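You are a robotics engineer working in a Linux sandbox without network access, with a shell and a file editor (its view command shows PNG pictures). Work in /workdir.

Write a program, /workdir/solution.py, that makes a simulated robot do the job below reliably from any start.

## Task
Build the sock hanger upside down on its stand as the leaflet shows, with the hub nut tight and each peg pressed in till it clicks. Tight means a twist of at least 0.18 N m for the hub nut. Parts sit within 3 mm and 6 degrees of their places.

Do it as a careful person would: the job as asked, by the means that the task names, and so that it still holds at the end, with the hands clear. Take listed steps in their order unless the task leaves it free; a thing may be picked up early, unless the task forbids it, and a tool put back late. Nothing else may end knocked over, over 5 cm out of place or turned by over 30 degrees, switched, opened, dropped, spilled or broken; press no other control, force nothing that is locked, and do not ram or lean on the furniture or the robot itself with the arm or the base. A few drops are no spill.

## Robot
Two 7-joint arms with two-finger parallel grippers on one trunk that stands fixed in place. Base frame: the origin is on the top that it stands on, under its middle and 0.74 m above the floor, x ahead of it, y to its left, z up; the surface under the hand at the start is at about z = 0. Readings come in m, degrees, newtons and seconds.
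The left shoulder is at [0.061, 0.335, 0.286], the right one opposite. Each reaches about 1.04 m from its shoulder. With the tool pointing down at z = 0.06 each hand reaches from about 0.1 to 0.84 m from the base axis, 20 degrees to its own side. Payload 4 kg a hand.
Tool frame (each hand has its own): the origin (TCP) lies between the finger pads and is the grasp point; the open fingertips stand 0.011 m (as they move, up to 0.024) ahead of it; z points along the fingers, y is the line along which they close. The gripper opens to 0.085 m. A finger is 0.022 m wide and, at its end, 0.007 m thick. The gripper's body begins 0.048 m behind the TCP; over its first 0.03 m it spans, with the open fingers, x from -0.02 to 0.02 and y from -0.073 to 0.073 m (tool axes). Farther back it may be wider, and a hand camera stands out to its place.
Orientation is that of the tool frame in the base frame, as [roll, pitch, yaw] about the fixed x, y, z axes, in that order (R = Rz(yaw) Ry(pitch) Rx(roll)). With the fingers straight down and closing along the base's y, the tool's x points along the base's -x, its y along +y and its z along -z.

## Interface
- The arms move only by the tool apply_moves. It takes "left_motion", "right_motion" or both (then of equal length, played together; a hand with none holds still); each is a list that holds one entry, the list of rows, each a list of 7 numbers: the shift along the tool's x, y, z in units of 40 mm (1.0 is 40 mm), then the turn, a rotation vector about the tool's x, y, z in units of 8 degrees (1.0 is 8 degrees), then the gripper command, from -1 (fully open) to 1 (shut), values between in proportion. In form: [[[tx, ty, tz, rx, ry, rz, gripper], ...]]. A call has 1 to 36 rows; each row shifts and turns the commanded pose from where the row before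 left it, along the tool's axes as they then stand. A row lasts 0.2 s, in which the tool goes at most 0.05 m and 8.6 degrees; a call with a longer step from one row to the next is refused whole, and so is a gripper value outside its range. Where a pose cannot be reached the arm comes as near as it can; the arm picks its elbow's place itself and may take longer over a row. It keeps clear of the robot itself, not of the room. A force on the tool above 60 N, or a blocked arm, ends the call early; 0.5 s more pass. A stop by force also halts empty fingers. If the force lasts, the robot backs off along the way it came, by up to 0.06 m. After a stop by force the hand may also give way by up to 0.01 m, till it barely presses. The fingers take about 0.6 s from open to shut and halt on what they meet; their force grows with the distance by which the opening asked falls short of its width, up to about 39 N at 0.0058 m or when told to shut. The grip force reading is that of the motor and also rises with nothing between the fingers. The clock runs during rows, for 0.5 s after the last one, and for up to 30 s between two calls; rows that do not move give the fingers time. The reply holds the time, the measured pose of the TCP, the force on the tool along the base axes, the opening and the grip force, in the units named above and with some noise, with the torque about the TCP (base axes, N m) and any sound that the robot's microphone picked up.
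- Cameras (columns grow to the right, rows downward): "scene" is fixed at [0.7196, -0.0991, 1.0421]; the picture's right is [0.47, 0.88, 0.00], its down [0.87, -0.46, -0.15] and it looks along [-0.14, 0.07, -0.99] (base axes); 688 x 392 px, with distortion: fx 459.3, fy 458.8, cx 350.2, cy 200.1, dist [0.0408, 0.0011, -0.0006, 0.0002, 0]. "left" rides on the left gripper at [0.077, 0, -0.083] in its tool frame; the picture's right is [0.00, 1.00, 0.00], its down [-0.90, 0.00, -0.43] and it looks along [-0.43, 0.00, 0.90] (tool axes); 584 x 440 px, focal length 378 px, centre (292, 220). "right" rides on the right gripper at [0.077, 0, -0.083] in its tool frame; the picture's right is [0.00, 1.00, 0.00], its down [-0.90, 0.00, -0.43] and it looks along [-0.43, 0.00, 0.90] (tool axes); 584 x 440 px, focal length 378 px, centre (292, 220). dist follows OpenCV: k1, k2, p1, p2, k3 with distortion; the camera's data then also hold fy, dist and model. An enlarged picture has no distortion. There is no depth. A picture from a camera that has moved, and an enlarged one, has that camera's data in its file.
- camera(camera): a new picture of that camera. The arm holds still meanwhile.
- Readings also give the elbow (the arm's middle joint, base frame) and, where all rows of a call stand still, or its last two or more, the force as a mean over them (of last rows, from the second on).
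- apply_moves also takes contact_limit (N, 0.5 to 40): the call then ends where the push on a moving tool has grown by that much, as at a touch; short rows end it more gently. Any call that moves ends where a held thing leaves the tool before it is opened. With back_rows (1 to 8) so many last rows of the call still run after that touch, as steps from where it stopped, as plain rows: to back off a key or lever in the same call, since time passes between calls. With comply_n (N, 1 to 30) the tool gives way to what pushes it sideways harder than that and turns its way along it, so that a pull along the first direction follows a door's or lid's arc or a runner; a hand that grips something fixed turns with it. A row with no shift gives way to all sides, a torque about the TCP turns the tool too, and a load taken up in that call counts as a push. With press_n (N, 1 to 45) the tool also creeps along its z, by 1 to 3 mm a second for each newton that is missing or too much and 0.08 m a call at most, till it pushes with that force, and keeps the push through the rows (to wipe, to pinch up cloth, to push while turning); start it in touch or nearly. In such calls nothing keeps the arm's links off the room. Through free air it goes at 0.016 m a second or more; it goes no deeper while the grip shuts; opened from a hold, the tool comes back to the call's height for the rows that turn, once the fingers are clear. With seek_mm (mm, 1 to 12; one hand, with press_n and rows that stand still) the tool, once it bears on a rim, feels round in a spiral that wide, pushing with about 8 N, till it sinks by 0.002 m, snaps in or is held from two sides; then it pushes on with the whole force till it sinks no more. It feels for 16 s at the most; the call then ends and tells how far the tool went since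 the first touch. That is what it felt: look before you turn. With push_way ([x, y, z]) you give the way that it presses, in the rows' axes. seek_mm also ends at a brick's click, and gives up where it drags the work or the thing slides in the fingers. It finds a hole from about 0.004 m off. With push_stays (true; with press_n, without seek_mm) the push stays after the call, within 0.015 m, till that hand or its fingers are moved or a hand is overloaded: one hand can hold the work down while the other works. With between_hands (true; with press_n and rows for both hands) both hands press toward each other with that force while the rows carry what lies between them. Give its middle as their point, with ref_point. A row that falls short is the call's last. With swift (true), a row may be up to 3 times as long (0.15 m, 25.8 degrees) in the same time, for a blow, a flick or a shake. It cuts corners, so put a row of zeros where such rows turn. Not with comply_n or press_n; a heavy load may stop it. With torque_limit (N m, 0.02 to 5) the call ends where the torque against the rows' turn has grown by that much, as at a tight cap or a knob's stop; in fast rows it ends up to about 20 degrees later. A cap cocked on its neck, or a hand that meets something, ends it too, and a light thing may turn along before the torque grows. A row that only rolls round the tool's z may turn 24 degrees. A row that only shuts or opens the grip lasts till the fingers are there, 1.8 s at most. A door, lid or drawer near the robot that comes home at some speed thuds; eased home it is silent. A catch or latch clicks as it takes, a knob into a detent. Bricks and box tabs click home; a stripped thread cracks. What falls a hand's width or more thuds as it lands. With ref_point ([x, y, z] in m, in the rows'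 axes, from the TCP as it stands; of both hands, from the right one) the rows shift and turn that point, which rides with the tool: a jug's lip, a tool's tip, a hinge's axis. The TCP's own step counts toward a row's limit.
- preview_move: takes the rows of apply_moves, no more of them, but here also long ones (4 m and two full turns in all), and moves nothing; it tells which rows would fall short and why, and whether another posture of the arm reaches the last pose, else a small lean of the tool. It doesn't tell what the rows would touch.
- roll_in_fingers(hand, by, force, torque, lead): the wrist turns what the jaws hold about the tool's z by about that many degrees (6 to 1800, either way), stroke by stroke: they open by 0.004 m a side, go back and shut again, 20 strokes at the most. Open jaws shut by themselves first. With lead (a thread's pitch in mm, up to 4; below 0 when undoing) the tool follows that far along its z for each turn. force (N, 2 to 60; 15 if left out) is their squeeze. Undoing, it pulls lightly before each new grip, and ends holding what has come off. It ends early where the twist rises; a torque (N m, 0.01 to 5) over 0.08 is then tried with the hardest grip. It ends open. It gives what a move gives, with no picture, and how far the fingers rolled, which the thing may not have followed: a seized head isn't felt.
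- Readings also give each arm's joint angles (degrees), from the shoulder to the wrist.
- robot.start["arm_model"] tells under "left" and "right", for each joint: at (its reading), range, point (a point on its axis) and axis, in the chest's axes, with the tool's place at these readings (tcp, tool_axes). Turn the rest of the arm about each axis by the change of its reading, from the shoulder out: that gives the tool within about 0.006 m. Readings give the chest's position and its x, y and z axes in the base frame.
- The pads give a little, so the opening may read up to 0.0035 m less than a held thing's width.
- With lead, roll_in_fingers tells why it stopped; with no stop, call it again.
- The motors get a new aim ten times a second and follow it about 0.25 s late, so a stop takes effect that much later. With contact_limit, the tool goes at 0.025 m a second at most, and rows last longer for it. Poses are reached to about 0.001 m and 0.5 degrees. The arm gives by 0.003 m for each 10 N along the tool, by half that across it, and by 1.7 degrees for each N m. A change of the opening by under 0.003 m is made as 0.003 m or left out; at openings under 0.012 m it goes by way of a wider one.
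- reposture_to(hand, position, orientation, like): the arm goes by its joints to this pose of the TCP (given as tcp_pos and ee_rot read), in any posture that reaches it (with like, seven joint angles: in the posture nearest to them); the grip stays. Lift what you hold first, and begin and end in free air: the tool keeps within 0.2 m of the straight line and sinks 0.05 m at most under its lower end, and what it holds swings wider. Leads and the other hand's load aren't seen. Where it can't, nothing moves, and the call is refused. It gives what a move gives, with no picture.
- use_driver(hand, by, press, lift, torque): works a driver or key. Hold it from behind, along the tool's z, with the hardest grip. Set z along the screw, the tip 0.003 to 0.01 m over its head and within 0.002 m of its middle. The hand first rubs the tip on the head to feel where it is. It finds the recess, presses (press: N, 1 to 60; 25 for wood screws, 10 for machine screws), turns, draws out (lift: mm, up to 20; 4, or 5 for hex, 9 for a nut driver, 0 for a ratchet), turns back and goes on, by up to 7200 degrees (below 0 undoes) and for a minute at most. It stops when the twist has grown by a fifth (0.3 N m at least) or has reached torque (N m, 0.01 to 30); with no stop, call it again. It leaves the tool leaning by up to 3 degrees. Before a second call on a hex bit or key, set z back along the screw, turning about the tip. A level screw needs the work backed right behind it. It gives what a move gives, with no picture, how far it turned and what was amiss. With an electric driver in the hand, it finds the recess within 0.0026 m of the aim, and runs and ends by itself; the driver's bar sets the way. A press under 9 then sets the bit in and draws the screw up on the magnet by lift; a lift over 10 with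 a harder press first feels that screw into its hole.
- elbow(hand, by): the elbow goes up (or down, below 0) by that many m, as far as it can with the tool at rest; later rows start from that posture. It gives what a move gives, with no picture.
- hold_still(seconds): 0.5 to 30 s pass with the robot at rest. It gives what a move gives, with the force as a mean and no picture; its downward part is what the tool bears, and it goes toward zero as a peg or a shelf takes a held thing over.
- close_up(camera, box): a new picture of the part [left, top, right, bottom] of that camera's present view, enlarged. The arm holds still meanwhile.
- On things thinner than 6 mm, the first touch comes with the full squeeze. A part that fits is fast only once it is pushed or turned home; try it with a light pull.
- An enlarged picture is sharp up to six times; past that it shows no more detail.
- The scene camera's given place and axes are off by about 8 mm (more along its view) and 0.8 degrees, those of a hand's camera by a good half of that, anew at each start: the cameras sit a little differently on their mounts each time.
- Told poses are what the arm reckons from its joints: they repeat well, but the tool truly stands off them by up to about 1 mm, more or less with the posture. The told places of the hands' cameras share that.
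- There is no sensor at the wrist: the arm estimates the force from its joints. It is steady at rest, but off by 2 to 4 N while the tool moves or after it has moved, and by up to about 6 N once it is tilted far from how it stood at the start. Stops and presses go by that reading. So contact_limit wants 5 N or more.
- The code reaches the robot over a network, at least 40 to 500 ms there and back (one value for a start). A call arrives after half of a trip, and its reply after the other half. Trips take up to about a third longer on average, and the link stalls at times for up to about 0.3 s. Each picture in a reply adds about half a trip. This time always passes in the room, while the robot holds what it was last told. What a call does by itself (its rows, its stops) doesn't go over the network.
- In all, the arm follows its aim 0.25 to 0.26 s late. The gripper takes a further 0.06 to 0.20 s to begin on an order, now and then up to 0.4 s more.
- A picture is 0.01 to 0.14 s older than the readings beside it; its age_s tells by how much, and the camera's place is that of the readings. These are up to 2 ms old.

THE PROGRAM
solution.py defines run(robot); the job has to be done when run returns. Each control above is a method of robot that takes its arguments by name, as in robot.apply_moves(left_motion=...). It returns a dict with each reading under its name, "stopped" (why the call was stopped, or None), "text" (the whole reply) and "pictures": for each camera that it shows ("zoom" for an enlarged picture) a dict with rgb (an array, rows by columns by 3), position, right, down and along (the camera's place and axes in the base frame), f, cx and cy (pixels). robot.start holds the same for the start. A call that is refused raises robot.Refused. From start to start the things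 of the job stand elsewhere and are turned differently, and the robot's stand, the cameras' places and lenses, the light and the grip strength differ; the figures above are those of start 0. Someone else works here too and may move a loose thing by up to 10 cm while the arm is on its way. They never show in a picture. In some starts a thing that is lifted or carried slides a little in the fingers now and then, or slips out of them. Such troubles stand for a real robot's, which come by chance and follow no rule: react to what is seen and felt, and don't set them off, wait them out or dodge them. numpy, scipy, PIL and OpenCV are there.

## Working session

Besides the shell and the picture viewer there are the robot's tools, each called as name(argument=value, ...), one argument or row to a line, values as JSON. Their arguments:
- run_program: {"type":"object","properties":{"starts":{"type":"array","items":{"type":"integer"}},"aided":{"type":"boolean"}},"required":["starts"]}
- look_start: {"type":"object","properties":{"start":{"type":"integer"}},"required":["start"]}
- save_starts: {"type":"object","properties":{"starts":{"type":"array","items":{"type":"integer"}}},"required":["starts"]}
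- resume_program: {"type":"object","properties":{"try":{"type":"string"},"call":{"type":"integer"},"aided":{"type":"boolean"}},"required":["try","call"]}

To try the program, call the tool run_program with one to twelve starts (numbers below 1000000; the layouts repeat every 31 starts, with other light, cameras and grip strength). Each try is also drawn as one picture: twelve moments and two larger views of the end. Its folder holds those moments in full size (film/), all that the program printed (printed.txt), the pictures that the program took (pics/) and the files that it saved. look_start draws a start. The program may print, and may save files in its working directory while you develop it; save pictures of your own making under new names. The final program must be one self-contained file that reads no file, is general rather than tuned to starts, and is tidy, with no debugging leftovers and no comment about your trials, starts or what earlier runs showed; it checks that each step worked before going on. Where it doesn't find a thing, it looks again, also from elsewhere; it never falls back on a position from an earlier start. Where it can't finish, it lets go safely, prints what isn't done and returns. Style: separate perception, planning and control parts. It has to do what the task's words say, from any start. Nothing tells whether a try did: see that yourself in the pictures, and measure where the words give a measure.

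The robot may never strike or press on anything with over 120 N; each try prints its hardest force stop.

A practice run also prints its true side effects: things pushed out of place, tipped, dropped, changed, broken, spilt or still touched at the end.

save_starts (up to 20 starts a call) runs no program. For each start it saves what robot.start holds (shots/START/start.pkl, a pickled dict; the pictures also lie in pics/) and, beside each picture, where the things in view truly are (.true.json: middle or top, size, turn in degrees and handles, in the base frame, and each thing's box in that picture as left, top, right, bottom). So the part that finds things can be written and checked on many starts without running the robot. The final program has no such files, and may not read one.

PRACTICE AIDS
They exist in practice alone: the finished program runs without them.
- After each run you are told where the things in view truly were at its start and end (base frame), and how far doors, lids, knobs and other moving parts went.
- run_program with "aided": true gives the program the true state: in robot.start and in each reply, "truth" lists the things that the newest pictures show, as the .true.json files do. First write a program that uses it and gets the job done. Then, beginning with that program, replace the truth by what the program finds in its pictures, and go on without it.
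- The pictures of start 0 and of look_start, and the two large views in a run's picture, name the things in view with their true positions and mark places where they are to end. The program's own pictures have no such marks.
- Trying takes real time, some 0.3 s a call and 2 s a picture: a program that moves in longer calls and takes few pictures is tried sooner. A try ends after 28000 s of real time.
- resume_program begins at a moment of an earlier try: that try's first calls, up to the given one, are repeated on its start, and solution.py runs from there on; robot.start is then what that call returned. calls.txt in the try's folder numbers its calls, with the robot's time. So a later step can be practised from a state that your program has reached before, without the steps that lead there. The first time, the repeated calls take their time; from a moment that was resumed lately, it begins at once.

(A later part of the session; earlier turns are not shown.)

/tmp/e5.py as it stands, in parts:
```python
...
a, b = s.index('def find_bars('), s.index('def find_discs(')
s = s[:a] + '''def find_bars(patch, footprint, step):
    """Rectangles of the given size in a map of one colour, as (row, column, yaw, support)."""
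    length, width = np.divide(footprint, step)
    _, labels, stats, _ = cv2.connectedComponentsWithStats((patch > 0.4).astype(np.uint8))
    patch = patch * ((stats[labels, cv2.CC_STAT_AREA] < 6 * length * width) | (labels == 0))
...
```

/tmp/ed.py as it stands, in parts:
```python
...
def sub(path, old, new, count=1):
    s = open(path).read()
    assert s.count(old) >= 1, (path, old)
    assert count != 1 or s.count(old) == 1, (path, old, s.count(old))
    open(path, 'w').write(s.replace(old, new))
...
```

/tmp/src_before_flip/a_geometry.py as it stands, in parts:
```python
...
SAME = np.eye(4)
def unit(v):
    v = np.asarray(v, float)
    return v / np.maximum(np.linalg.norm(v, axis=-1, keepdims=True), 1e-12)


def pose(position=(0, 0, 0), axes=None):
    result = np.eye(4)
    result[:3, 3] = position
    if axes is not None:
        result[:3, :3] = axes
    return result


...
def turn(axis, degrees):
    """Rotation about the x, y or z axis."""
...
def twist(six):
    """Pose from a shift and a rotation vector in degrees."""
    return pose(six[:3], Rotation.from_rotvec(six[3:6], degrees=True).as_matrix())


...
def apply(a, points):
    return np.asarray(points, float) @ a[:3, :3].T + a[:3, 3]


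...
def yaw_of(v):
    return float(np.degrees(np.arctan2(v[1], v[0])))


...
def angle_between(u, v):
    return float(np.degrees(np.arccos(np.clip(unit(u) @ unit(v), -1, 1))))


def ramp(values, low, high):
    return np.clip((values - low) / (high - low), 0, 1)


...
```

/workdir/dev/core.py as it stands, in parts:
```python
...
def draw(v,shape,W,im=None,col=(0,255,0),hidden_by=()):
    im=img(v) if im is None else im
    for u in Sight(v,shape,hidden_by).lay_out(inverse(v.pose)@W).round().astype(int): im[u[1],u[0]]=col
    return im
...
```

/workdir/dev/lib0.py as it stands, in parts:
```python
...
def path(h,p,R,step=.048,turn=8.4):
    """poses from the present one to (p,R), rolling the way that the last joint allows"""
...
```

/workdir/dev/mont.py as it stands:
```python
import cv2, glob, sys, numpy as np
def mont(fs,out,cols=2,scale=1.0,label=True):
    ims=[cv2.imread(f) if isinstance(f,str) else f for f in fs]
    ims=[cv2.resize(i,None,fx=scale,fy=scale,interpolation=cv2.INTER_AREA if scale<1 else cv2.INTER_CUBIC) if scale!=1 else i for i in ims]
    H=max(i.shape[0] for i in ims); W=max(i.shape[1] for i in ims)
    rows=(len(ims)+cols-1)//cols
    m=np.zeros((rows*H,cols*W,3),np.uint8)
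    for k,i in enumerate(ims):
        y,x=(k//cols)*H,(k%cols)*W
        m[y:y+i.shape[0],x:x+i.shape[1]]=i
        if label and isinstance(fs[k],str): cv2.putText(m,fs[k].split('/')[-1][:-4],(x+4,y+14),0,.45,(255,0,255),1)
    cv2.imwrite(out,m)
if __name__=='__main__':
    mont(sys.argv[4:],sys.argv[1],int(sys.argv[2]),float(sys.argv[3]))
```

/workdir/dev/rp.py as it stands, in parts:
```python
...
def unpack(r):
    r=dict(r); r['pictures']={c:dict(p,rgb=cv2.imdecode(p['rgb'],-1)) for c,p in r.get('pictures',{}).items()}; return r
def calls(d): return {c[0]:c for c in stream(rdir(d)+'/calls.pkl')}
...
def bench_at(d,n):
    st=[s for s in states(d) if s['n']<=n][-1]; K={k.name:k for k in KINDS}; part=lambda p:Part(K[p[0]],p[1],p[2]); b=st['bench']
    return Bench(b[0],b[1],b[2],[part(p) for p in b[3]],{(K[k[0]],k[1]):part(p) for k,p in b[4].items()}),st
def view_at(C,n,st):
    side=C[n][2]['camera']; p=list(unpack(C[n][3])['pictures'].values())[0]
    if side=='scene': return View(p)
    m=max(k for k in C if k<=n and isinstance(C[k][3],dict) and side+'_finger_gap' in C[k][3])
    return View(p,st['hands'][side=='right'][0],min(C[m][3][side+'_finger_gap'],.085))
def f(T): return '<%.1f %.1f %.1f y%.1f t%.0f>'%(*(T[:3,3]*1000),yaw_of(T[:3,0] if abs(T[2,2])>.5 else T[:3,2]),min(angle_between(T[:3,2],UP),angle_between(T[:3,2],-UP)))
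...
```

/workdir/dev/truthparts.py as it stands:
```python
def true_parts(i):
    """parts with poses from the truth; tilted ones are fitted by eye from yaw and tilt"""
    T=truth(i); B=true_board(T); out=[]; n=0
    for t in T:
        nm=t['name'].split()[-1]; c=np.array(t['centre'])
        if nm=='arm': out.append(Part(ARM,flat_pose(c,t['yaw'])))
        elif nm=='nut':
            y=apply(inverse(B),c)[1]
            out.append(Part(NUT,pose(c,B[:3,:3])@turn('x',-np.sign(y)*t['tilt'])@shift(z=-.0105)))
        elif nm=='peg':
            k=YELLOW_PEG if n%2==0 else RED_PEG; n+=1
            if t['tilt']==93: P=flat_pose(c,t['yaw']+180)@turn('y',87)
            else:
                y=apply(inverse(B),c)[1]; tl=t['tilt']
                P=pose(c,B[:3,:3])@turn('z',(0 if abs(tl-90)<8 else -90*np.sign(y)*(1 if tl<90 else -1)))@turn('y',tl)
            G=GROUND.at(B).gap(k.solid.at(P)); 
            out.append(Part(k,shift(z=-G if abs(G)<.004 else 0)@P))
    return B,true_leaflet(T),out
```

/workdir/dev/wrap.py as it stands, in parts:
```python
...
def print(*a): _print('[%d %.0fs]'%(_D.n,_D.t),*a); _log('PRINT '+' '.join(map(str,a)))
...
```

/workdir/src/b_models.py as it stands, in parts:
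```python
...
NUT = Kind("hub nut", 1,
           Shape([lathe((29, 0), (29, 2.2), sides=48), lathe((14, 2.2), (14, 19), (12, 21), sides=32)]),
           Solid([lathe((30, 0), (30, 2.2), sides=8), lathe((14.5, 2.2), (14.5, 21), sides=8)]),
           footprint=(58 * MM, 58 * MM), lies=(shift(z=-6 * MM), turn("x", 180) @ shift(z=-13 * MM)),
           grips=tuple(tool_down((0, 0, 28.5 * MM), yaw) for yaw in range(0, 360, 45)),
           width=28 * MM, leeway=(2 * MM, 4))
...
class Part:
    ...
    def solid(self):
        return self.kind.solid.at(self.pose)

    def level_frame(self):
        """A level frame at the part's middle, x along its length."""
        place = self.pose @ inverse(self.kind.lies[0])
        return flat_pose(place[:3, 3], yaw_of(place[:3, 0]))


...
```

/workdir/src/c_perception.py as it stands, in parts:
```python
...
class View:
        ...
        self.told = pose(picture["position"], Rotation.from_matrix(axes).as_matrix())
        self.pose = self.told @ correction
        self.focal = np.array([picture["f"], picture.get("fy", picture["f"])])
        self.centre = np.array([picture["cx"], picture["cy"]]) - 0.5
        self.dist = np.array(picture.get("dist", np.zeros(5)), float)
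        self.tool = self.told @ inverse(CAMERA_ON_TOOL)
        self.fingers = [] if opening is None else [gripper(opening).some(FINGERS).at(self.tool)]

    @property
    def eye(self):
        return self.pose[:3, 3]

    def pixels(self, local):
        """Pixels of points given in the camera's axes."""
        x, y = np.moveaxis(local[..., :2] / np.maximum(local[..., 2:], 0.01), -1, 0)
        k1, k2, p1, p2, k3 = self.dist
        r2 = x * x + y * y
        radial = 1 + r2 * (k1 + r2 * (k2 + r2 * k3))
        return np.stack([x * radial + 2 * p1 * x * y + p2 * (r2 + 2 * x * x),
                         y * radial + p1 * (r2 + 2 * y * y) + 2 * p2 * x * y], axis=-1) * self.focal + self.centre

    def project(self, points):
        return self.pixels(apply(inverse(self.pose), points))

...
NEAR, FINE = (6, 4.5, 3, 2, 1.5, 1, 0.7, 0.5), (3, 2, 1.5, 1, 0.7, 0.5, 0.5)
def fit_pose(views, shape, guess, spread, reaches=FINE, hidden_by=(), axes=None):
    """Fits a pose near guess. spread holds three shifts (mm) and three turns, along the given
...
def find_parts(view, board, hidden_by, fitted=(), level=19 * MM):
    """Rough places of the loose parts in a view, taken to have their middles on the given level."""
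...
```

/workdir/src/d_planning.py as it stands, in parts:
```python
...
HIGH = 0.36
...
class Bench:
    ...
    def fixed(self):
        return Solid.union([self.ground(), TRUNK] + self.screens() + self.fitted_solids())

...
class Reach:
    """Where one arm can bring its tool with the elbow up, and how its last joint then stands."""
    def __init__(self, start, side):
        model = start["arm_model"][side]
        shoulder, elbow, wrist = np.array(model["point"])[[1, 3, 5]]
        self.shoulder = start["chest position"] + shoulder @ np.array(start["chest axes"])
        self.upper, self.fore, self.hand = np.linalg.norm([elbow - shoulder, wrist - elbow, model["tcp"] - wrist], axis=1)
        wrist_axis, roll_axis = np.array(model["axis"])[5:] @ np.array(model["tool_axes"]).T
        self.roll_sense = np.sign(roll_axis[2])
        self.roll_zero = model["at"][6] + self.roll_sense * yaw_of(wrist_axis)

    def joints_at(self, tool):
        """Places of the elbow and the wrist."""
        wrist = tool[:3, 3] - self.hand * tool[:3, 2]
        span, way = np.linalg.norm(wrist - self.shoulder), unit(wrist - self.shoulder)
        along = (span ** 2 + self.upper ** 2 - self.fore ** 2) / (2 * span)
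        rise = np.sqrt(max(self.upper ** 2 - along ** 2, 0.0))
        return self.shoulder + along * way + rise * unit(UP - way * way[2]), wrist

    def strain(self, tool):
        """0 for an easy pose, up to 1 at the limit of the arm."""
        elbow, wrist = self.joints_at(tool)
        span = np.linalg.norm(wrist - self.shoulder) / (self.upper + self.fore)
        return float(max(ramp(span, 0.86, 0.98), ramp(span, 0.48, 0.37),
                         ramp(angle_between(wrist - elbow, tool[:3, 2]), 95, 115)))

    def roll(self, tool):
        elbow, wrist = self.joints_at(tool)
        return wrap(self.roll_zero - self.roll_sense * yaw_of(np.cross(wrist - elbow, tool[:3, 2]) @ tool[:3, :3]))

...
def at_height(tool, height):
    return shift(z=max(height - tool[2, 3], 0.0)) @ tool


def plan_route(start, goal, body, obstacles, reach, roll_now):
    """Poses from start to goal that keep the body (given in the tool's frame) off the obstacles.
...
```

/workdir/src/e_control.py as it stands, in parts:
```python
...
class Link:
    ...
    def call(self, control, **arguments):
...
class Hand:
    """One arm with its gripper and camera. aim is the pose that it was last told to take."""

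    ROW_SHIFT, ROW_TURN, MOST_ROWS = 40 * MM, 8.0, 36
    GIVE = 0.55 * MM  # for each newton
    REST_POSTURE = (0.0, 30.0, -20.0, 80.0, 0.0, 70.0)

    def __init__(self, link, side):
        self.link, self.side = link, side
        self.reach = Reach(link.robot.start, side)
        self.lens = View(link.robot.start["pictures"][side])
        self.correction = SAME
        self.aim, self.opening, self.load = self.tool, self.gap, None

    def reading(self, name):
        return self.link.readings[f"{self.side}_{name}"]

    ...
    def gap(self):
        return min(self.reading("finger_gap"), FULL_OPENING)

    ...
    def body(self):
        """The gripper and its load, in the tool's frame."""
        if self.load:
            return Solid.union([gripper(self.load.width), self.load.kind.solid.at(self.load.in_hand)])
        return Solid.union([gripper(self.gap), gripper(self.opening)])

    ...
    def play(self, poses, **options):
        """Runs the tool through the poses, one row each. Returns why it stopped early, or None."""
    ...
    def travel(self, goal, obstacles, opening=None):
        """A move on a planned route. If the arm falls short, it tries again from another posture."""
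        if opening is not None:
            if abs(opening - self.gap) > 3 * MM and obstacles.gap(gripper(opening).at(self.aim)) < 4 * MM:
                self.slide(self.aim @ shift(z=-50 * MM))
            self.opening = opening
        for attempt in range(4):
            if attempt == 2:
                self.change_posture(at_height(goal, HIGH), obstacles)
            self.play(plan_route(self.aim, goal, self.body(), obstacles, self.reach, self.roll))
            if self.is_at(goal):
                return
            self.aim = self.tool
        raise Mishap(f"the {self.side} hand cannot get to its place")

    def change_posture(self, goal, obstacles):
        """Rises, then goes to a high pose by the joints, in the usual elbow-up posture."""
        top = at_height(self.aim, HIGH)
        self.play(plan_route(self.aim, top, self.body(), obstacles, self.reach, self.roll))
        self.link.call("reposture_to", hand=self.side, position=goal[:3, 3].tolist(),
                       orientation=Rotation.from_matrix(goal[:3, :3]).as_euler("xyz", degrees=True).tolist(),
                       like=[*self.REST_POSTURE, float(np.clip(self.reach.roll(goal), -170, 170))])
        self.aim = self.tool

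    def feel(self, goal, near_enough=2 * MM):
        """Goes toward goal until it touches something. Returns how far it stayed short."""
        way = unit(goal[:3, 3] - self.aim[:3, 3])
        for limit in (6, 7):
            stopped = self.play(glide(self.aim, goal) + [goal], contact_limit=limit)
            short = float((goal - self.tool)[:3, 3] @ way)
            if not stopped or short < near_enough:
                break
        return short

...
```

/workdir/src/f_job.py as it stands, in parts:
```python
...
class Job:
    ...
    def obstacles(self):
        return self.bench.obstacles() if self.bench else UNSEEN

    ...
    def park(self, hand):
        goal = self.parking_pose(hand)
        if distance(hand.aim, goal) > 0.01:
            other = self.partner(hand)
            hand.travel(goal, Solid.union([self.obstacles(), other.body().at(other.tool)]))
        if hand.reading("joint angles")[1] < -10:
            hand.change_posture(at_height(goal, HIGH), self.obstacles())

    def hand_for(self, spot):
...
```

```bash
cd /workdir/dev; ./tr 015_start1 232 244 150; cat > /tmp/j3.py <<'E'
import sys; sys.path.insert(0,'/workdir/dev')
from rp import *
C=calls('015_start1')
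R=Reach(unpack(C[0][3]),'left')
for n in list(range(228,246)):
    r=C[n][3]
    if isinstance(r,dict) and 'left_motion' in C[n][2]:
        T=pose(r['left_tcp_pos'],Rotation.from_euler('xyz',r['left_ee_rot'],degrees=True).as_matrix())
        el,wr=R.joints_at(T)
        print(n,r['left_joint angles'],np.round(r['left_elbow'],2),'model roll %.0f bend %.0f'%(R.roll(T),angle_between(wr-el,T[:3,2])),np.round(el,2), f(T), np.round(T[:3,2],2))
C=calls('012_start4')
R=Reach(unpack(C[0][3]),'right')
for n in list(range(370,379)):
    r=C[n][3]
    if isinstance(r,dict) and 'right_motion' in C[n][2]:
        T=pose(r['right_tcp_pos'],Rotation.from_euler('xyz',r['right_ee_rot'],degrees=True).as_matrix())
        el,wr=R.joints_at(T)
        print(n,r['right_joint angles'],np.round(r['right_elbow'],2),'model roll %.0f bend %.0f'%(R.roll(T),angle_between(wr-el,T[:3,2])),np.round(el,2), f(T), np.round(T[:3,2],2))
E
python /tmp/j3.py
```

```text
232 523.4 # R mv11 +3.5s <451.0 -420.1 332.7 y-90.0 t0> g25.9 F[0, 0, 1] q2=14 q7=-68 ez0.69 
233 524.4 # R mv2 +1.0s <449.8 -419.3 330.5 y-89.9 t0> g25.9 F[0, -2, 1] q2=13 q7=-68 ez0.69 
233 524.4 inspect (left, yellow<425.9 116.3 18.7 y162.7 t87> s0.85)
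234 527.8 # L mv13 +3.4s <426.4 115.7 138.8 y-17.4 t0> g85.1 F[-2, 0, 1] q2=27 q7=-10 ez0.66 
235 527.8 # camera left
235 527.8 fit_pose -> (<505.9 -8.3 -0.1 y90.6 t0>, 0.6457)
235 527.8 find_parts -> (yellow<434.7 117.8 19.0 y156.6 t87> s0.87, red<523.4 218.0 19.0 y-179.4 t87> s0.80, red<414.2 292.8 19.0 y-101.4 t87> s0.53, 
236 527.8 # close_up left box=(153, 73, 442, 291)
236 527.8 locate -> yellow<436.0 117.1 19.4 y157.4 t88> s0.85
236 527.8 inspect -> yellow<436.0 117.1 19.4 y157.4 t88> s0.85
236 527.8 pick (left, yellow<436.0 117.1 19.4 y157.4 t88> s0.85)
236 527.8 plan_grasp -> Grasp(<420.7 123.7 39.7 y157.8 t26> o26 w12 c5.1)
236 527.8 approach (left, yellow<436.0 117.1 19.4 y157.4 t88> s0.85, <420.7 123.7 39.7 y157.8 t26>, 0.0261)
237 536.5 # L mv27 +8.7s <408.9 129.3 65.0 y157.7 t26> g25.6 F[-2, 0, 1] q2=35 q7=113 ez0.63 
238 536.5 # close_up left box=(189, 178, 410, 345)
238 536.5 fit_pose -> (<437.1 116.1 19.4 y157.2 t88>, 0.7528)
239 538.0 # L mv2 +1.5s <413.9 126.9 55.6 y157.2 t26> g25.6 F[-3, 0, 0] q2=37 q7=114 ez0.62 
240 539.1 # L mv2 +1.1s <414.5 125.2 54.5 y157.7 t26> g25.6 F[-2, 1, 0] q2=38 q7=114 ez0.62 
241 540.2 # L mv2 +1.1s <415.3 125.8 55.2 y157.3 t26> g25.6 F[-2, 1, 0] q2=38 q7=115 ez0.62 
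241 540.2 approach -> <421.8 122.8 39.7 y157.5 t26>
242 541.7 # L mv2 cl=6 +1.5s <422.4 122.7 39.9 y157.3 t26> g25.6 F[-2, 1, 0] q2=41 q7=116 ez0.60 
242 541.7 feel -> -4.112e-05
243 542.8 # L mv1 +1.1s <422.4 122.9 39.7 y157.3 t26> g12.2 F[-2, 1, 0] q2=41 q7=116 ez0.60 
243 542.8 shut_on -> True
244 543.9 # L mv2 +1.1s <411.8 128.1 64.9 y157.3 t26> g12.2 F[0, 1, -1] q2=35 q7=114 ez0.63 
244 543.9 hand_over (left, right)
244 543.9 plan_handover -> (<504.7 126.7 207.6 y90.1 t59>, <-35.8 0.0 41.2 y-0.0 t62>)
234 [33.6, 27.3, 4.8, 104.9, -2.8, 48.2, -10.1] [0.22 0.23 0.66] model roll -13 bend 49 [0.23 0.23 0.66] <426.4 115.7 138.8 y-17.4 t0> [-0.01  0.   -1.  ]
237 [63.8, 34.7, 42.7, 140.1, 54.9, -23.8, 113.4] [0.17 0.12 0.63] model roll 7 bend 14 [0.23 0.22 0.65] <408.9 129.3 65.0 y157.7 t26> [ 0.4  -0.18 -0.9 ]
239 [63.3, 37.2, 42.8, 139.4, 53.8, -26.1, 114.5] [0.18 0.1  0.62] model roll 4 bend 15 [0.24 0.21 0.64] <413.9 126.9 55.6 y157.2 t26> [ 0.39 -0.18 -0.9 ]
240 [63.5, 37.5, 42.6, 139.2, 53.3, -25.8, 114.0] [0.18 0.1  0.62] model roll 5 bend 15 [0.24 0.21 0.64] <414.5 125.2 54.5 y157.7 t26> [ 0.39 -0.18 -0.9 ]
241 [63.9, 37.6, 43.1, 139.3, 53.0, -26.0, 114.6] [0.18 0.1  0.62] model roll 6 bend 16 [0.24 0.21 0.64] <415.3 125.8 55.2 y157.3 t26> [ 0.4  -0.18 -0.9 ]
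242 [63.3, 41.4, 43.0, 138.4, 50.9, -29.0, 115.6] [0.19 0.08 0.6 ] model roll 3 bend 18 [0.26 0.2  0.63] <422.4 122.7 39.9 y157.3 t26> [ 0.4  -0.18 -0.9 ]
243 [63.3, 41.4, 43.0, 138.4, 50.9, -29.0, 115.6] [0.19 0.08 0.6 ] model roll 3 bend 18 [0.26 0.2  0.63] <422.4 122.9 39.7 y157.3 t26> [ 0.4  -0.18 -0.9 ]
244 [63.8, 35.0, 42.7, 139.8, 54.3, -23.9, 114.2] [0.17 0.11 0.63] model roll 7 bend 14 [0.23 0.22 0.65] <411.8 128.1 64.9 y157.3 t26> [ 0.4  -0.18 -0.9 ]
245 [3.3, 38.5, 16.9, 105.5, 109.5, -79.0, 144.8] [0.32 0.32 0.61] model roll -39 bend 70 [0.32 0.37 0.62] <504.4 126.6 207.9 y89.6 t59> [ 0.   -0.86 -0.51]
371 [14.4, 35.2, -31.3, 91.9, 25.4, 33.9, -11.0] [ 0.29 -0.28  0.63] model roll 16 bend 32 [ 0.24 -0.21  0.65] <547.4 32.4 189.4 y44.2 t25> [ 0.3   0.3  -0.91]
372 [14.1, 35.4, -31.7, 91.8, 25.4, 34.0, -10.3] [ 0.29 -0.28  0.63] model roll 17 bend 32 [ 0.24 -0.21  0.64] <547.8 32.7 189.3 y44.7 t25> [ 0.29  0.3  -0.91]
374 [-55.4, 61.9, -55.7, 121.7, -43.7, -7.0, -59.0] [ 0.26 -0.64  0.49] model roll -14 bend 40 [ 0.34 -0.43  0.59] <557.1 -293.9 61.4 y-129.5 t44> [ 0.49  0.49 -0.72]
375 [-55.4, 61.9, -55.7, 121.7, -43.7, -6.9, -59.0] [ 0.26 -0.64  0.49] model roll -14 bend 40 [ 0.34 -0.43  0.59] <557.0 -293.9 61.3 y-129.6 t44> [ 0.5   0.49 -0.71]
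376 [-2.8, 40.0, -17.1, 82.9, 12.7, 59.0, -17.0] [ 0.33 -0.35  0.61] model roll -8 bend 58 [ 0.32 -0.3   0.62] <584.8 -263.0 139.2 y0.0 t0> [ 0. -0. -1.]
378 [-8.4, 35.5, -22.0, 93.3, 15.8, 54.2, -1.2] [ 0.3  -0.37  0.63] model roll 11 bend 53 [ 0.29 -0.31  0.64] <539.6 -281.9 138.0 y18.0 t0> [ 0. -0. -1.]
```

```bash
cd /workdir/dev; cat /tmp/ed.py | head -20; cat build.sh; cat > /tmp/fk.py <<'E'
import sys; sys.path.insert(0,'/workdir/dev')
from rp import *
def fk(start,side,joints):
    m=start['arm_model'][side]
    tool=pose(m['tcp'],np.transpose(m['tool_axes']))
    for at,point,axis,j in reversed(list(zip(m['at'],np.array(m['point']),m['axis'],joints))):
        tool=pose(point)@twist([0,0,0,*(unit(axis)*(j-at))])@pose(-point)@tool
    return pose(start['chest position'],np.transpose(start['chest axes']))@tool
C=calls('015_start1'); st=C[0][3]
for n in (266,281,290):
    r=C[n][3]; print(f(fk(st,'left',r['left_joint angles'])),r['left_tcp_pos'],f(fk(st,'right',r['right_joint angles'])),r['right_tcp_pos'])
for q in [(0,10,0,85,0,85,0),(0,15,0,80,0,85,0),(0,12,0,82,0,86,0),(0,30,-20,80,0,70,0)]:
    print(q,f(fk(st,'left',q)),f(fk(st,'right',q)))
R=(0,12,0,82,0,86,0)
for side,q in (('left',C[266][3]['left_joint angles']),('left',C[330][3]['left_joint angles']),('right',[121.3, -30.1, 74.2, 97.1, 28.8, 91.6, 131.5])):
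    print(q)
    for j in np.linspace(q,R,7): print('  ',f(fk(st,side,j)),np.round(fk(st,side,j)[:3,2],2))
for d in ('015_start6','015_start7','015_start8','015_start10','012_start2'):
    s=calls(d)[0][3]; print(s['chest position'],np.round(s['chest axes'],2)[0],f(fk(s,'left',R)),f(fk(s,'right',R)))
E
python /tmp/fk.py
```

```text
import re
def sub(path, old, new, count=1):
    s = open(path).read()
    assert s.count(old) >= 1, (path, old)
    assert count != 1 or s.count(old) == 1, (path, old, s.count(old))
    open(path, 'w').write(s.replace(old, new))
B, C, D, E, F = ['/workdir/src/' + n for n in ('b_models.py', 'c_perception.py', 'd_planning.py', 'e_control.py', 'f_job.py')]
#!/bin/bash
# dev build: source + logging wrapper + optional extra from stdin args
cd /workdir; cat src/*.py dev/wrap.py "$@" > solution.py; python -c "import ast;ast.parse(open('/workdir/solution.py').read())"
<450.2 419.3 330.5 y-120.2 t0> [0.4499, 0.4197, 0.3308] <628.6 -53.4 64.0 y68.4 t12> [0.6291, -0.0536, 0.0645]
<577.8 266.6 88.8 y50.8 t22> [0.5777, 0.2666, 0.0887] <451.1 -419.4 331.9 y30.2 t0> [0.451, -0.4196, 0.3321]
<571.8 257.9 124.3 y49.0 t22> [0.5719, 0.2579, 0.1248] <451.1 -419.4 331.9 y30.2 t0> [0.451, -0.4196, 0.3321]
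(0, 10, 0, 85, 0, 85, 0) <446.1 328.7 363.1 y0.0 t0> <446.3 -328.6 363.1 y-0.0 t0>
(0, 15, 0, 80, 0, 85, 0) <481.9 328.7 355.1 y0.0 t0> <482.2 -328.6 355.1 y-0.0 t0>
(0, 12, 0, 82, 0, 86, 0) <461.0 328.7 365.7 y0.0 t0> <461.2 -328.6 365.7 y-0.0 t0>
(0, 30, -20, 80, 0, 70, 0) <537.6 170.7 249.2 y-17.2 t10> <537.7 -170.6 249.2 y17.2 t10>
[37.6, 21.3, 72.2, 89.7, 159.6, -83.6, -24.1]
   <450.2 419.3 330.5 y-120.2 t0> [ 0.  0. -1.]
   <649.7 371.8 389.5 y-115.2 t38> [ 0.6  -0.12 -0.79]
   <760.0 392.9 517.8 y-1.2 t68> [ 0.93 -0.02 -0.37]
   <765.6 484.1 585.5 y19.0 t81> [ 0.93  0.32 -0.16]
   <699.9 548.2 528.6 y38.9 t68> [ 0.72  0.58 -0.37]
   <595.7 491.2 412.8 y-6.9 t38> [ 0.4   0.46 -0.79]
   <461.0 328.7 365.7 y0.0 t0> [-0. -0. -1.]
[42.5, 65.2, 105.5, 93.5, 100.8, -117.4, -175.3]
   <538.8 229.7 229.8 y45.4 t21> [ 0.06 -0.35 -0.93]
   <712.8 295.3 255.6 y31.1 t40> [ 0.56 -0.3  -0.77]
   <824.5 393.5 346.4 y-3.7 t64> [ 0.89 -0.06 -0.45]
   <826.3 515.1 406.0 y20.4 t73> [ 0.89  0.33 -0.3 ]
   <744.1 567.5 382.6 y40.1 t59> [ 0.66  0.55 -0.51]
   <622.3 487.5 338.8 y26.9 t32> [ 0.36  0.39 -0.85]
   <461.0 328.7 365.7 y0.0 t0> [-0. -0. -1.]
[121.3, -30.1, 74.2, 97.1, 28.8, 91.6, 131.5]
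   <378.9 -261.0 355.3 y-180.0 t0> [-0.  0. -1.]
   <374.4 -280.1 404.6 y148.1 t7> [ 0.12  0.01 -0.99]
   <372.2 -285.7 434.4 y117.4 t11> [ 0.19 -0.03 -0.98]
   <381.2 -284.4 442.0 y88.0 t13> [ 0.2  -0.08 -0.98]
   <402.8 -286.8 429.0 y59.2 t11> [ 0.16 -0.11 -0.98]
   <432.0 -300.7 400.6 y30.0 t7> [ 0.08 -0.09 -0.99]
   <461.2 -328.6 365.7 y-0.0 t0> [-0. -0. -1.]
[0.0, 0.0002, 0.286] [ 1. -0.  0.] <461.1 328.7 366.2 y-0.0 t0> <461.1 -328.5 366.2 y-0.0 t0>
[-0.0001, 0.0001, 0.2859] [1. 0. 0.] <461.0 328.8 366.1 y-0.0 t0> <461.0 -328.5 366.1 y0.0 t0>
[-0.0003, 0.0, 0.2857] [ 1. -0.  0.] <460.8 328.5 365.9 y-0.0 t0> <460.8 -328.8 365.9 y-0.0 t0>
[-0.0001, 0.0, 0.2857] [1. 0. 0.] <460.9 328.7 365.9 y-0.0 t0> <460.9 -328.7 365.8 y-0.0 t0>
[0.0001, 0.0001, 0.2856] [1. 0. 0.] <461.2 329.0 365.8 y0.0 t0> <461.3 -328.4 365.8 y0.0 t0>
```

```bash
cd /workdir; cat > /tmp/e1.py <<'EOF'
exec(open('/tmp/ed.py').read())
sub(D,'''        model = start["arm_model"][side]
        shoulder, elbow, wrist = np.array(model["point"])[[1, 3, 5]]
        self.shoulder = start["chest position"] + shoulder @ np.array(start["chest axes"])
        self.upper, self.fore, self.hand = np.linalg.norm([elbow - shoulder, wrist - elbow, model["tcp"] - wrist], axis=1)
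        wrist_axis, roll_axis = np.array(model["axis"])[5:] @ np.array(model["tool_axes"]).T
        self.roll_sense = np.sign(roll_axis[2])
        self.roll_zero = model["at"][6] + self.roll_sense * yaw_of(wrist_axis)
''','''        model, chest = start["arm_model"][side], pose(start["chest position"], np.transpose(start["chest axes"]))
        self.zeros, self.points = np.array(model["at"]), apply(chest, model["point"])
        self.axes = unit(model["axis"]) @ chest[:3, :3].T
        self.tool_zero = chest @ pose(model["tcp"], np.transpose(model["tool_axes"]))
        self.shoulder = self.points[1]
        links = np.diff([*self.points[[1, 3, 5]], self.tool_zero[:3, 3]], axis=0)
        self.upper, self.fore, self.hand = np.linalg.norm(links, axis=1)
        wrist_axis, roll_axis = self.axes[5:] @ self.tool_zero[:3, :3]
        self.roll_sense = np.sign(roll_axis[2])
        self.roll_zero = self.zeros[6] + self.roll_sense * yaw_of(wrist_axis)

    def tool_at(self, joints):
        """The tool's pose at the given joint angles."""
        moved = SAME
        for point, axis, by in zip(self.points, self.axes, joints - self.zeros):
            moved = moved @ twist([*point, *axis * by]) @ pose(-point)
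        return moved @ self.tool_zero
''')
sub(D,'''    def strain(self, tool):
        """0 for an easy pose, up to 1 at the limit of the arm."""
        elbow, wrist = self.joints_at(tool)
        span = np.linalg.norm(wrist - self.shoulder) / (self.upper + self.fore)
        return float(max(ramp(span, 0.86, 0.98), ramp(span, 0.48, 0.37),
                         ramp(angle_between(wrist - elbow, tool[:3, 2]), 95, 115)))
''','''    def strain(self, tool):
        """0 for an easy pose, up to 1 at the limit of the arm. A nearly straight wrist, which may flip, counts too."""
        elbow, wrist = self.joints_at(tool)
        span = np.linalg.norm(wrist - self.shoulder) / (self.upper + self.fore)
        bend = angle_between(wrist - elbow, tool[:3, 2])
        return float(max(ramp(span, 0.86, 0.98), ramp(span, 0.48, 0.37), ramp(bend, 95, 115), 0.9 * ramp(bend, 35, 15)))
''')
sub(E,'''    REST_POSTURE = (0.0, 30.0, -20.0, 80.0, 0.0, 70.0)
''','''    REST_POSTURE = (0, 12, 0, 82, 0, 86, 0)
''')
sub(E,'''    @property
    def roll(self):
        return self.reading("joint angles")[6]
''','''    @property
    def joints(self):
        return self.reading("joint angles")

    @property
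    def roll(self):
        return self.joints[6]
''')
sub(E,'''        """A move on a planned route. If the arm falls short, it tries again from another posture."""
''','''        """A move on a planned route. An arm with a flipped shoulder or wrist, or one that falls short, unwinds."""
''')
sub(E,'''            if attempt == 2:
                self.change_posture(at_height(goal, HIGH), obstacles)
''','''            if attempt == 2 or self.joints[1] < -10 or self.joints[5] < 0:
                self.unwind(obstacles)
''')
s=open(E).read()
a=s.index('    def change_posture'); b=s.index('    def feel(')
s=s[:a]+'''    def unwind(self, obstacles):
        """Rises, then goes by the joints, step by step, to the usual posture."""
        off_the_stop = -60 * np.sign(self.roll) * self.reach.roll_sense * (abs(self.roll) > 150)
        top = at_height(self.aim, HIGH) @ turn("z", off_the_stop)
        self.play(plan_route(self.aim, top, self.body(), obstacles, self.reach, 0.0))
        for joints in np.linspace(self.joints, self.REST_POSTURE, 5)[1:]:
            tool = self.reach.tool_at(joints)
            self.link.call("reposture_to", hand=self.side, position=tool[:3, 3].tolist(), like=joints.tolist(),
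                           orientation=Rotation.from_matrix(tool[:3, :3]).as_euler("xyz", degrees=True).tolist())
            self.aim = self.tool

'''+s[b:]
open(E,'w').write(s)
sub(F,'''        if hand.reading("joint angles")[1] < -10:
            hand.change_posture(at_height(goal, HIGH), self.obstacles())
''','')
EOF
python /tmp/e1.py; grep -n "reposture\|joint angles" dev/fake.py; cat dev/core.py | head -12
```

```text
42:            h=s.h[side]=H(); h.tool=tool_of(s.start,side); h.gap=.085; h.part=None; h.reach=Reach(s.start,side); h.q7=s.start[side+'_joint angles'][6]; h.force=np.zeros(3); h.stud=False
48:            r[n+'_finger_gap']=h.gap; r[n+'_ft_force']=h.force.tolist(); r[n+'_wrist_torque']=[0,0,0]; r[n+'_joint angles']=[0,30,0,80,0,70,h.q7]; r[n+'_elbow']=h.reach.joints_at(h.tool)[0].tolist(); r[n+'_finger_force']=0
160:    def reposture_to(s,hand,position,orientation,like):
import os; os.environ.setdefault('OMP_NUM_THREADS','1')
import glob, json, pickle, sys, time
for _f in sorted(glob.glob('/workdir/src/*.py')):
    exec(compile(open(_f).read(),_f,'exec'))
sys.path.insert(0,'/workdir/dev')
from mont import mont
np.set_printoptions(precision=3,suppress=True,linewidth=200)
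def load(d): return pickle.load(open('/workdir/runs/'+d+'/log.pkl','rb'))
def shot(i): return pickle.load(open('/workdir/shots/%d/start.pkl'%i,'rb'))
def truth(i): return json.load(open('/workdir/shots/%d/pics/000_scene.true.json'%i))['things']
def true_board(T):
    t=[t for t in T if 'board' in t['name']][0]; return flat_pose(t['centre'][:2]+[0],t['yaw'])
```

```bash
cd /workdir/dev; cat ../runs/015_start6/printed.txt | head -50; ./tr 015_start6 205 232 170; python rp.py 015_start6 213 214 222 223 225
```

```text
[32 64s] Trying again: the yellow peg has moved.
[85 161s] Trying again: the arm does not lie true on its pin.
[105 188s] Fitted arm 1 of 4.
[138 236s] Trying again: the arm does not go onto its seat.
[166 275s] Fitted arm 2 of 4.
[182 305s] Fitted arm 3 of 4.
[209 359s] Fitted arm 4 of 4.
[214 367s] Trying again: the hub nut is not where it was seen.
[219 376s] Trying again: the hub nut is not where it was seen.
[225 387s] Trying again: the hub nut has moved.
[258 444s] Trying again: the hub nut is not where it was seen.
[288 498s] Trying again: the hub nut is not where it was seen.
[312 543s] Trying again: the hub nut is not where it was seen.
[317 550s] Trying again: the hub nut is not where it was seen.
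[341 592s] Trying again: the hub nut is not where it was seen.
[373 649s] Trying again: the hub nut is not where it was seen.
[405 704s] Trying again: the hub nut is not where it was seen.
[431 751s] Trying again: the hub nut is not where it was seen.
[461 807s] Trying again: the hub nut is not where it was seen.
[461 807s] Stopped because the hub nut is not where it was seen.
[462 813s] Not done: fit 1 x hub nut, fit 4 x yellow peg, fit 4 x red peg, tighten the hub nut.
calls 462, t 813, cpu 124
205 354.5 # R mv2 +1.7s <558.9 36.3 117.9 y-139.7 t1> g20.0 F[0, 2, -3] q2=55 q7=-157 ez0.52 
206 356.2 # R mv2 cl=6 +1.7s <559.4 37.2 103.6 y-139.7 t1> g20.0 F[0, 1, 2] q2=56 q7=-157 ez0.52 
206 356.2 feel -> 0.002374
207 357.9 # R mv1 +1.7s <559.3 37.2 103.5 y-139.7 t1> g33.5 F[0, 1, -2] q2=56 q7=-157 ez0.52 
208 359.2 # R mv2 +1.3s <558.7 37.1 147.9 y-139.7 t1> g33.5 F[0, 1, -2] q2=53 q7=-158 ez0.53 
209 359.2 # close_up right box=(0, 0, 584, 440)
209 359.2 fit_pose -> (<560.0 37.1 82.6 y40.3 t0>, 0.8545)
209 359.2 lay_arm -> True
209 359.2 PRINT Fitted arm 4 of 4.
209 359.2 check_the_arms ()
210 364.0 # R mv18 +4.8s <504.8 -10.3 225.9 y-4.3 t0> g85.3 F[1, 2, -2] q2=36 q7=-36 ez0.63 
211 364.0 # camera right
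211 364.0 fit_pose -> (<505.3 -10.0 76.1 y130.7 t0>, 0.6818)
211 364.0 fit_pose -> (<505.5 -10.0 76.1 y128.7 t0>, 0.5433)
211 364.0 fit_pose -> (<505.1 -10.0 76.1 y132.6 t0>, 0.653)
211 364.0 fit_pose -> (<505.3 -9.9 76.2 y130.5 t0>, 0.6855)
211 364.0 fit_pose -> (<458.5 44.6 81.9 y130.5 t1>, 0.7256)
211 364.0 fit_pose -> (<450.3 -55.9 81.5 y-140.0 t0>, 0.7417)
211 364.0 fit_pose -> (<551.3 -64.0 83.0 y-50.0 t0>, 0.7602)
211 364.0 fit_pose -> (<559.4 37.7 81.8 y40.3 t0>, 0.9)
211 364.0 check_the_arms -> True
211 364.0 fit (hub nut, 0)
211 364.0 inspect (right, hub nut<669.2 -103.1 13.0 y90.2 t0> s0.61)
212 366.8 # R mv6 +2.8s <668.7 -103.1 138.7 y0.1 t0> g85.3 F[-1, 2, -2] q2=55 q7=-17 ez0.53 
213 366.8 # camera right
213 366.8 fit_pose -> (<504.7 -9.9 0.0 y90.2 t0>, 0.5334)
213 366.8 find_parts -> (hub nut<673.0 -101.4 13.0 y90.2 t0> s0.77)
214 366.8 # close_up right box=(143, 60, 439, 284)
214 366.8 locate -> hub nut<672.8 -102.6 14.8 y89.0 t10> s0.94
214 366.8 PRINT Trying again: the hub nut is not where it was seen.
214 366.8 fit (hub nut, 0)
214 366.8 search (hub nut)
215 371.9 # R mv10 +5.1s <450.0 -420.0 330.3 y-29.9 t0> g85.3 F[1, 3, -1] q2=12 q7=-12 ez0.70 
216 371.9 # camera scene
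216 371.9 fit_pose -> (<519.7 -16.2 5.0 y90.0 t1>, 0.738)
216 371.9 find_parts -> (hub nut<669.0 -103.4 13.0 y90.2 t0> s0.67, hub nut<399.2 471.8 13.0 y90.2 t0> s0.51, yellow<368.7 -76.3 19.1 y-95.8 t87> s0.76, yellow<624.1 217.
216 371.9 inspect (left, hub nut<399.2 471.8 13.0 y90.2 t0> s0.51)
217 376.4 # L mv13 +4.5s <400.9 471.7 138.0 y44.5 t0> g84.8 F[0, 1, -1] q2=23 q7=-6 ez0.67 
218 376.4 # camera left
218 376.4 fit_pose -> (<505.4 -10.0 0.5 y90.4 t0>, 0.6808)
218 376.4 find_parts -> (red<348.3 247.4 19.6 y-131.6 t87> s0.41)
219 376.4 # close_up left box=(106, 39, 472, 315)
219 376.4 PRINT Trying again: the hub nut is not where it was seen.
219 376.4 fit (hub nut, 0)
220 379.9 # L mv6 +3.5s <452.1 420.3 329.5 y19.4 t0> g84.8 q2=13 q7=-0 ez0.69 
220 379.9 inspect (right, hub nut<669.0 -103.4 13.0 y90.2 t0> s0.67)
221 382.9 # R mv10 +3.0s <668.7 -102.6 138.7 y0.0 t0> g85.3 F[-1, 1, -4] q2=55 q7=-18 ez0.53 
222 382.9 # camera right
222 382.9 fit_pose -> (<504.8 -9.9 0.1 y90.2 t0>, 0.5283)
222 382.9 find_parts -> (hub nut<673.1 -101.4 13.1 y90.2 t0> s0.76)
223 382.9 # close_up right box=(144, 61, 441, 284)
223 382.9 locate -> hub nut<674.1 -102.5 16.6 y90.4 t18> s0.61
223 382.9 inspect -> hub nut<674.1 -102.5 16.6 y90.4 t18> s0.61
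223 382.9 pick (right, hub nut<674.1 -102.5 16.6 y90.4 t18> s0.61)
223 382.9 plan_grasp -> Grasp(<678.1 -103.1 44.7 y0.5 t4> o42 w28 c11.1)
223 382.9 approach (right, hub nut<674.1 -102.5 16.6 y90.4 t18> s0.61, <678.1 -103.1 44.7 y0.5 t4>, 0.042)
224 387.3 # R mv3 +4.4s <679.4 -104.1 72.5 y0.6 t4> g42.4 F[-2, 1, -2] q2=63 q7=-16 ez0.47 
225 387.3 # close_up right box=(144, 128, 438, 349)
225 387.3 fit_pose -> (<675.2 -101.3 16.5 y90.4 t18>, 0.2859)
225 387.3 PRINT Trying again: the hub nut has moved.
225 387.3 fit (hub nut, 0)
225 387.3 search (hub nut)
226 390.8 # R mv11 +3.5s <449.7 -420.0 329.5 y-29.8 t0> g42.4 F[0, 2, -3] q2=13 q7=-12 ez0.70 
227 390.8 # camera scene
227 390.8 fit_pose -> (<519.6 -16.2 5.0 y90.0 t1>, 0.7371)
227 390.8 find_parts -> (hub nut<669.1 -103.4 13.1 y90.2 t0> s0.67, yellow<368.8 -76.3 19.2 y-95.8 t87> s0.75, yellow<622.1 218.1 19.2 y-167.8 t87> s0.74, yellow<401.4 -2
228 394.9 # R mv10 +4.1s <504.4 -9.6 212.3 y45.1 t0> g84.8 F[0, 1, -2] q2=37 q7=7 ez0.62 
229 394.9 # camera right
229 394.9 fit_pose -> (<506.5 -10.1 -0.4 y90.2 t0>, 0.7034)
229 394.9 find_parts -> (yellow<368.5 -78.6 18.7 y-95.8 t87> s0.79, yellow<403.2 -216.5 18.7 y-179.8 t87> s0.74, yellow<530.3 70.6 18.7 y162.2 t87> s0.67)
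230 397.5 # R mv4 +2.6s <606.0 -9.9 211.3 y45.1 t0> g84.8 F[0, 2, -1] q2=50 q7=13 ez0.56 
231 397.5 # camera right
231 397.5 fit_pose -> (<505.3 -10.4 -0.1 y90.3 t0>, 0.6084)
231 397.5 find_parts -> (yellow<412.2 -217.1 19.0 y-173.7 t87> s0.70, yellow<515.0 74.2 19.0 y162.3 t87> s0.55, yellow<366.6 -70.8 19.0 y-119.7 t87> s0.48)
232 401.8 # R mv11 +4.3s <449.8 -420.6 329.5 y-0.2 t0> g84.8 F[0, 4, -1] q2=12 q7=15 ez0.70 
```

View /workdir/pics/m.png

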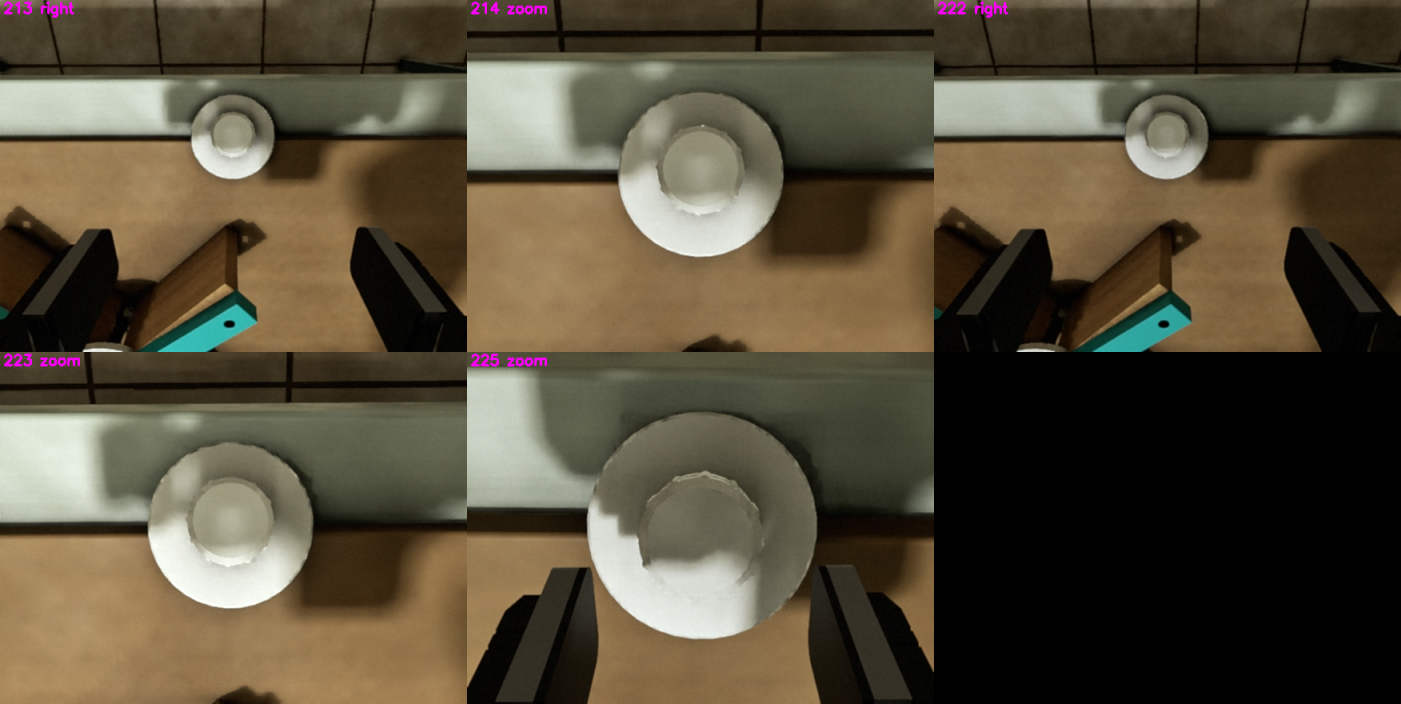

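```bash
cd /workdir/dev; sed -n 1,30p core.py | tail -18; cat > /tmp/n1.py <<'E'
import sys; sys.path.insert(0,'/workdir/dev')
from rp import *
C=calls('015_start6'); b,st=bench_at('015_start6',213)
for a,z in ((213,214),(222,223)):
    views=[view_at(C,a,st),view_at(C,z,st)]
    rough=[p for p in find_parts(views[0],b.board,[]) if p.kind is NUT][0]
    for li,lie in enumerate(NUT.lies):
      for tilt in (0,12,23):
        place=rough.level_frame(); c=place[:3,3]
        g=pose(c)@turn('y',tilt)@pose(-c)@place@lie
        fit,s=fit_pose(views,NUT.shape,g,(4,4,4,8,8,6),NEAR,[],place)
        fit2,s2=fit_pose(views,NUT.shape,fit,(3,3,3,6,6,6),FINE,[])
        print(li,tilt,f(fit),'%.2f'%s,'hover %.1f'%(b.fixed().gap(NUT.solid.at(fit))*1e3),f(fit2),'%.2f'%s2,np.round(fit2[:3,2],2))
v=view_at(C,225,st)
T=pose((0.671,-0.1025,0.0115))@turn('y',23)
fit,s=fit_pose([v],NUT.shape,T,(2,2,.3,0,0,0),FINE,[],SAME); print(f(fit),s)
fit,s=fit_pose([v]+views,NUT.shape,T,(3,3,3,6,6,6),NEAR,[],SAME); print(f(fit),s)
ims=[draw(vv,[(NUT.shape,fit)]) for vv in (views[1],v)]
mont(ims,'/workdir/pics/m.png',2,1)
E
python /tmp/n1.py
```

```text
def true_leaflet(T):
    t=[t for t in T if 'leaflet' in t['name']][0]; return flat_pose(t['centre'][:2]+[0],t['yaw'])@shift(y=-.0965)
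def img(v): return np.clip(v.tones[:,:,::-1],0,255).astype(np.uint8).copy()
def draw(v,shape,W,im=None,col=(0,255,0),hidden_by=()):
    im=img(v) if im is None else im
    for u in Sight(v,shape,hidden_by).lay_out(inverse(v.pose)@W).round().astype(int): im[u[1],u[0]]=col
    return im
def draw_solid(v,solid,im,col=(255,0,255)):
    for c in v.project(solid.corners): cv2.polylines(im,[cv2.convexHull(np.clip(c,-1e4,1e4).astype(np.int32))],True,col,1)
    return im
COL={ARM:(255,255,0),NUT:(255,255,255),YELLOW_PEG:(0,255,255),RED_PEG:(0,0,255)}
def draw_parts(v,parts,im):
    for p in parts:
        l,w=p.kind.footprint
        u=v.project(apply(p.pose,[(l/2,w/2,0),(-l/2,w/2,0),(-l/2,-w/2,0),(l/2,-w/2,0)])).round().astype(np.int32)
        cv2.polylines(im,[u],True,COL[p.kind],1); cv2.putText(im,'%d'%(p.score*100),tuple(map(int,u[0])),0,.4,(0,255,0),1)
    return im
def tool_of(r,n): return pose(r[n+'_tcp_pos'],Rotation.from_euler('xyz',r[n+'_ee_rot'],degrees=True).as_matrix())
0 0 <672.4 -102.5 12.8 y89.4 t9> 0.53 hover -4.8 <672.4 -102.5 12.4 y88.7 t11> 0.53 [ 0.19 -0.03  0.98]
0 12 <672.8 -102.4 12.2 y90.5 t23> 0.76 hover -0.9 <672.8 -102.4 12.1 y90.5 t23> 0.76 [0.4  0.   0.92]
0 23 <672.8 -102.4 12.1 y90.5 t23> 0.75 hover -1.0 <672.8 -102.4 12.1 y90.5 t23> 0.76 [0.4  0.   0.92]
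1 0 <672.9 -102.6 15.7 y89.7 t8> 0.92 hover -14.7 <672.8 -102.6 14.9 y89.1 t10> 0.94 [-0.16  0.04 -0.99]
1 12 <672.9 -102.6 15.3 y89.5 t9> 0.93 hover -14.6 <672.8 -102.6 14.8 y89.1 t10> 0.93 [-0.17  0.04 -0.99]
1 23 <674.1 -102.3 14.9 y91.1 t27> 0.93 hover -18.8 <673.9 -102.3 14.4 y91.4 t26> 0.94 [-0.44 -0.05 -0.9 ]
0 0 <672.5 -102.5 12.8 y89.2 t10> 0.55 hover -3.6 <672.6 -102.5 12.0 y89.7 t17> 0.61 [ 0.29 -0.02  0.96]
0 12 <672.8 -102.5 12.3 y91.0 t23> 0.77 hover -0.9 <672.8 -102.5 12.3 y91.5 t23> 0.77 [0.39 0.   0.92]
0 23 <672.8 -102.5 12.3 y91.0 t23> 0.77 hover -1.0 <672.8 -102.5 12.3 y91.5 t23> 0.77 [0.39 0.   0.92]
1 0 <673.1 -102.6 16.0 y90.1 t8> 0.91 hover -15.1 <673.0 -102.6 15.0 y89.3 t11> 0.92 [-0.18  0.03 -0.98]
1 12 <673.1 -102.6 15.5 y89.9 t10> 0.92 hover -15.1 <673.0 -102.6 14.8 y89.1 t11> 0.92 [-0.19  0.03 -0.98]
1 23 <674.1 -102.4 15.1 y91.0 t26> 0.92 hover -18.7 <673.9 -102.4 14.5 y90.9 t25> 0.93 [-0.42 -0.03 -0.91]
<672.7 -102.2 11.7 y0.0 t23> 0.682868242263794
<672.7 -102.3 11.7 y0.9 t23> 0.6951292753219604Traceback (most recent call last):
  File "/tmp/n1.py", line 18, in <module>
    ims=[draw(vv,[(NUT.shape,fit)]) for vv in (views[1],v)]
         ~~~~^^^^^^^^^^^^^^^^^^^^^^
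TypeError: draw() missing 1 required positional argument: 'W'
```

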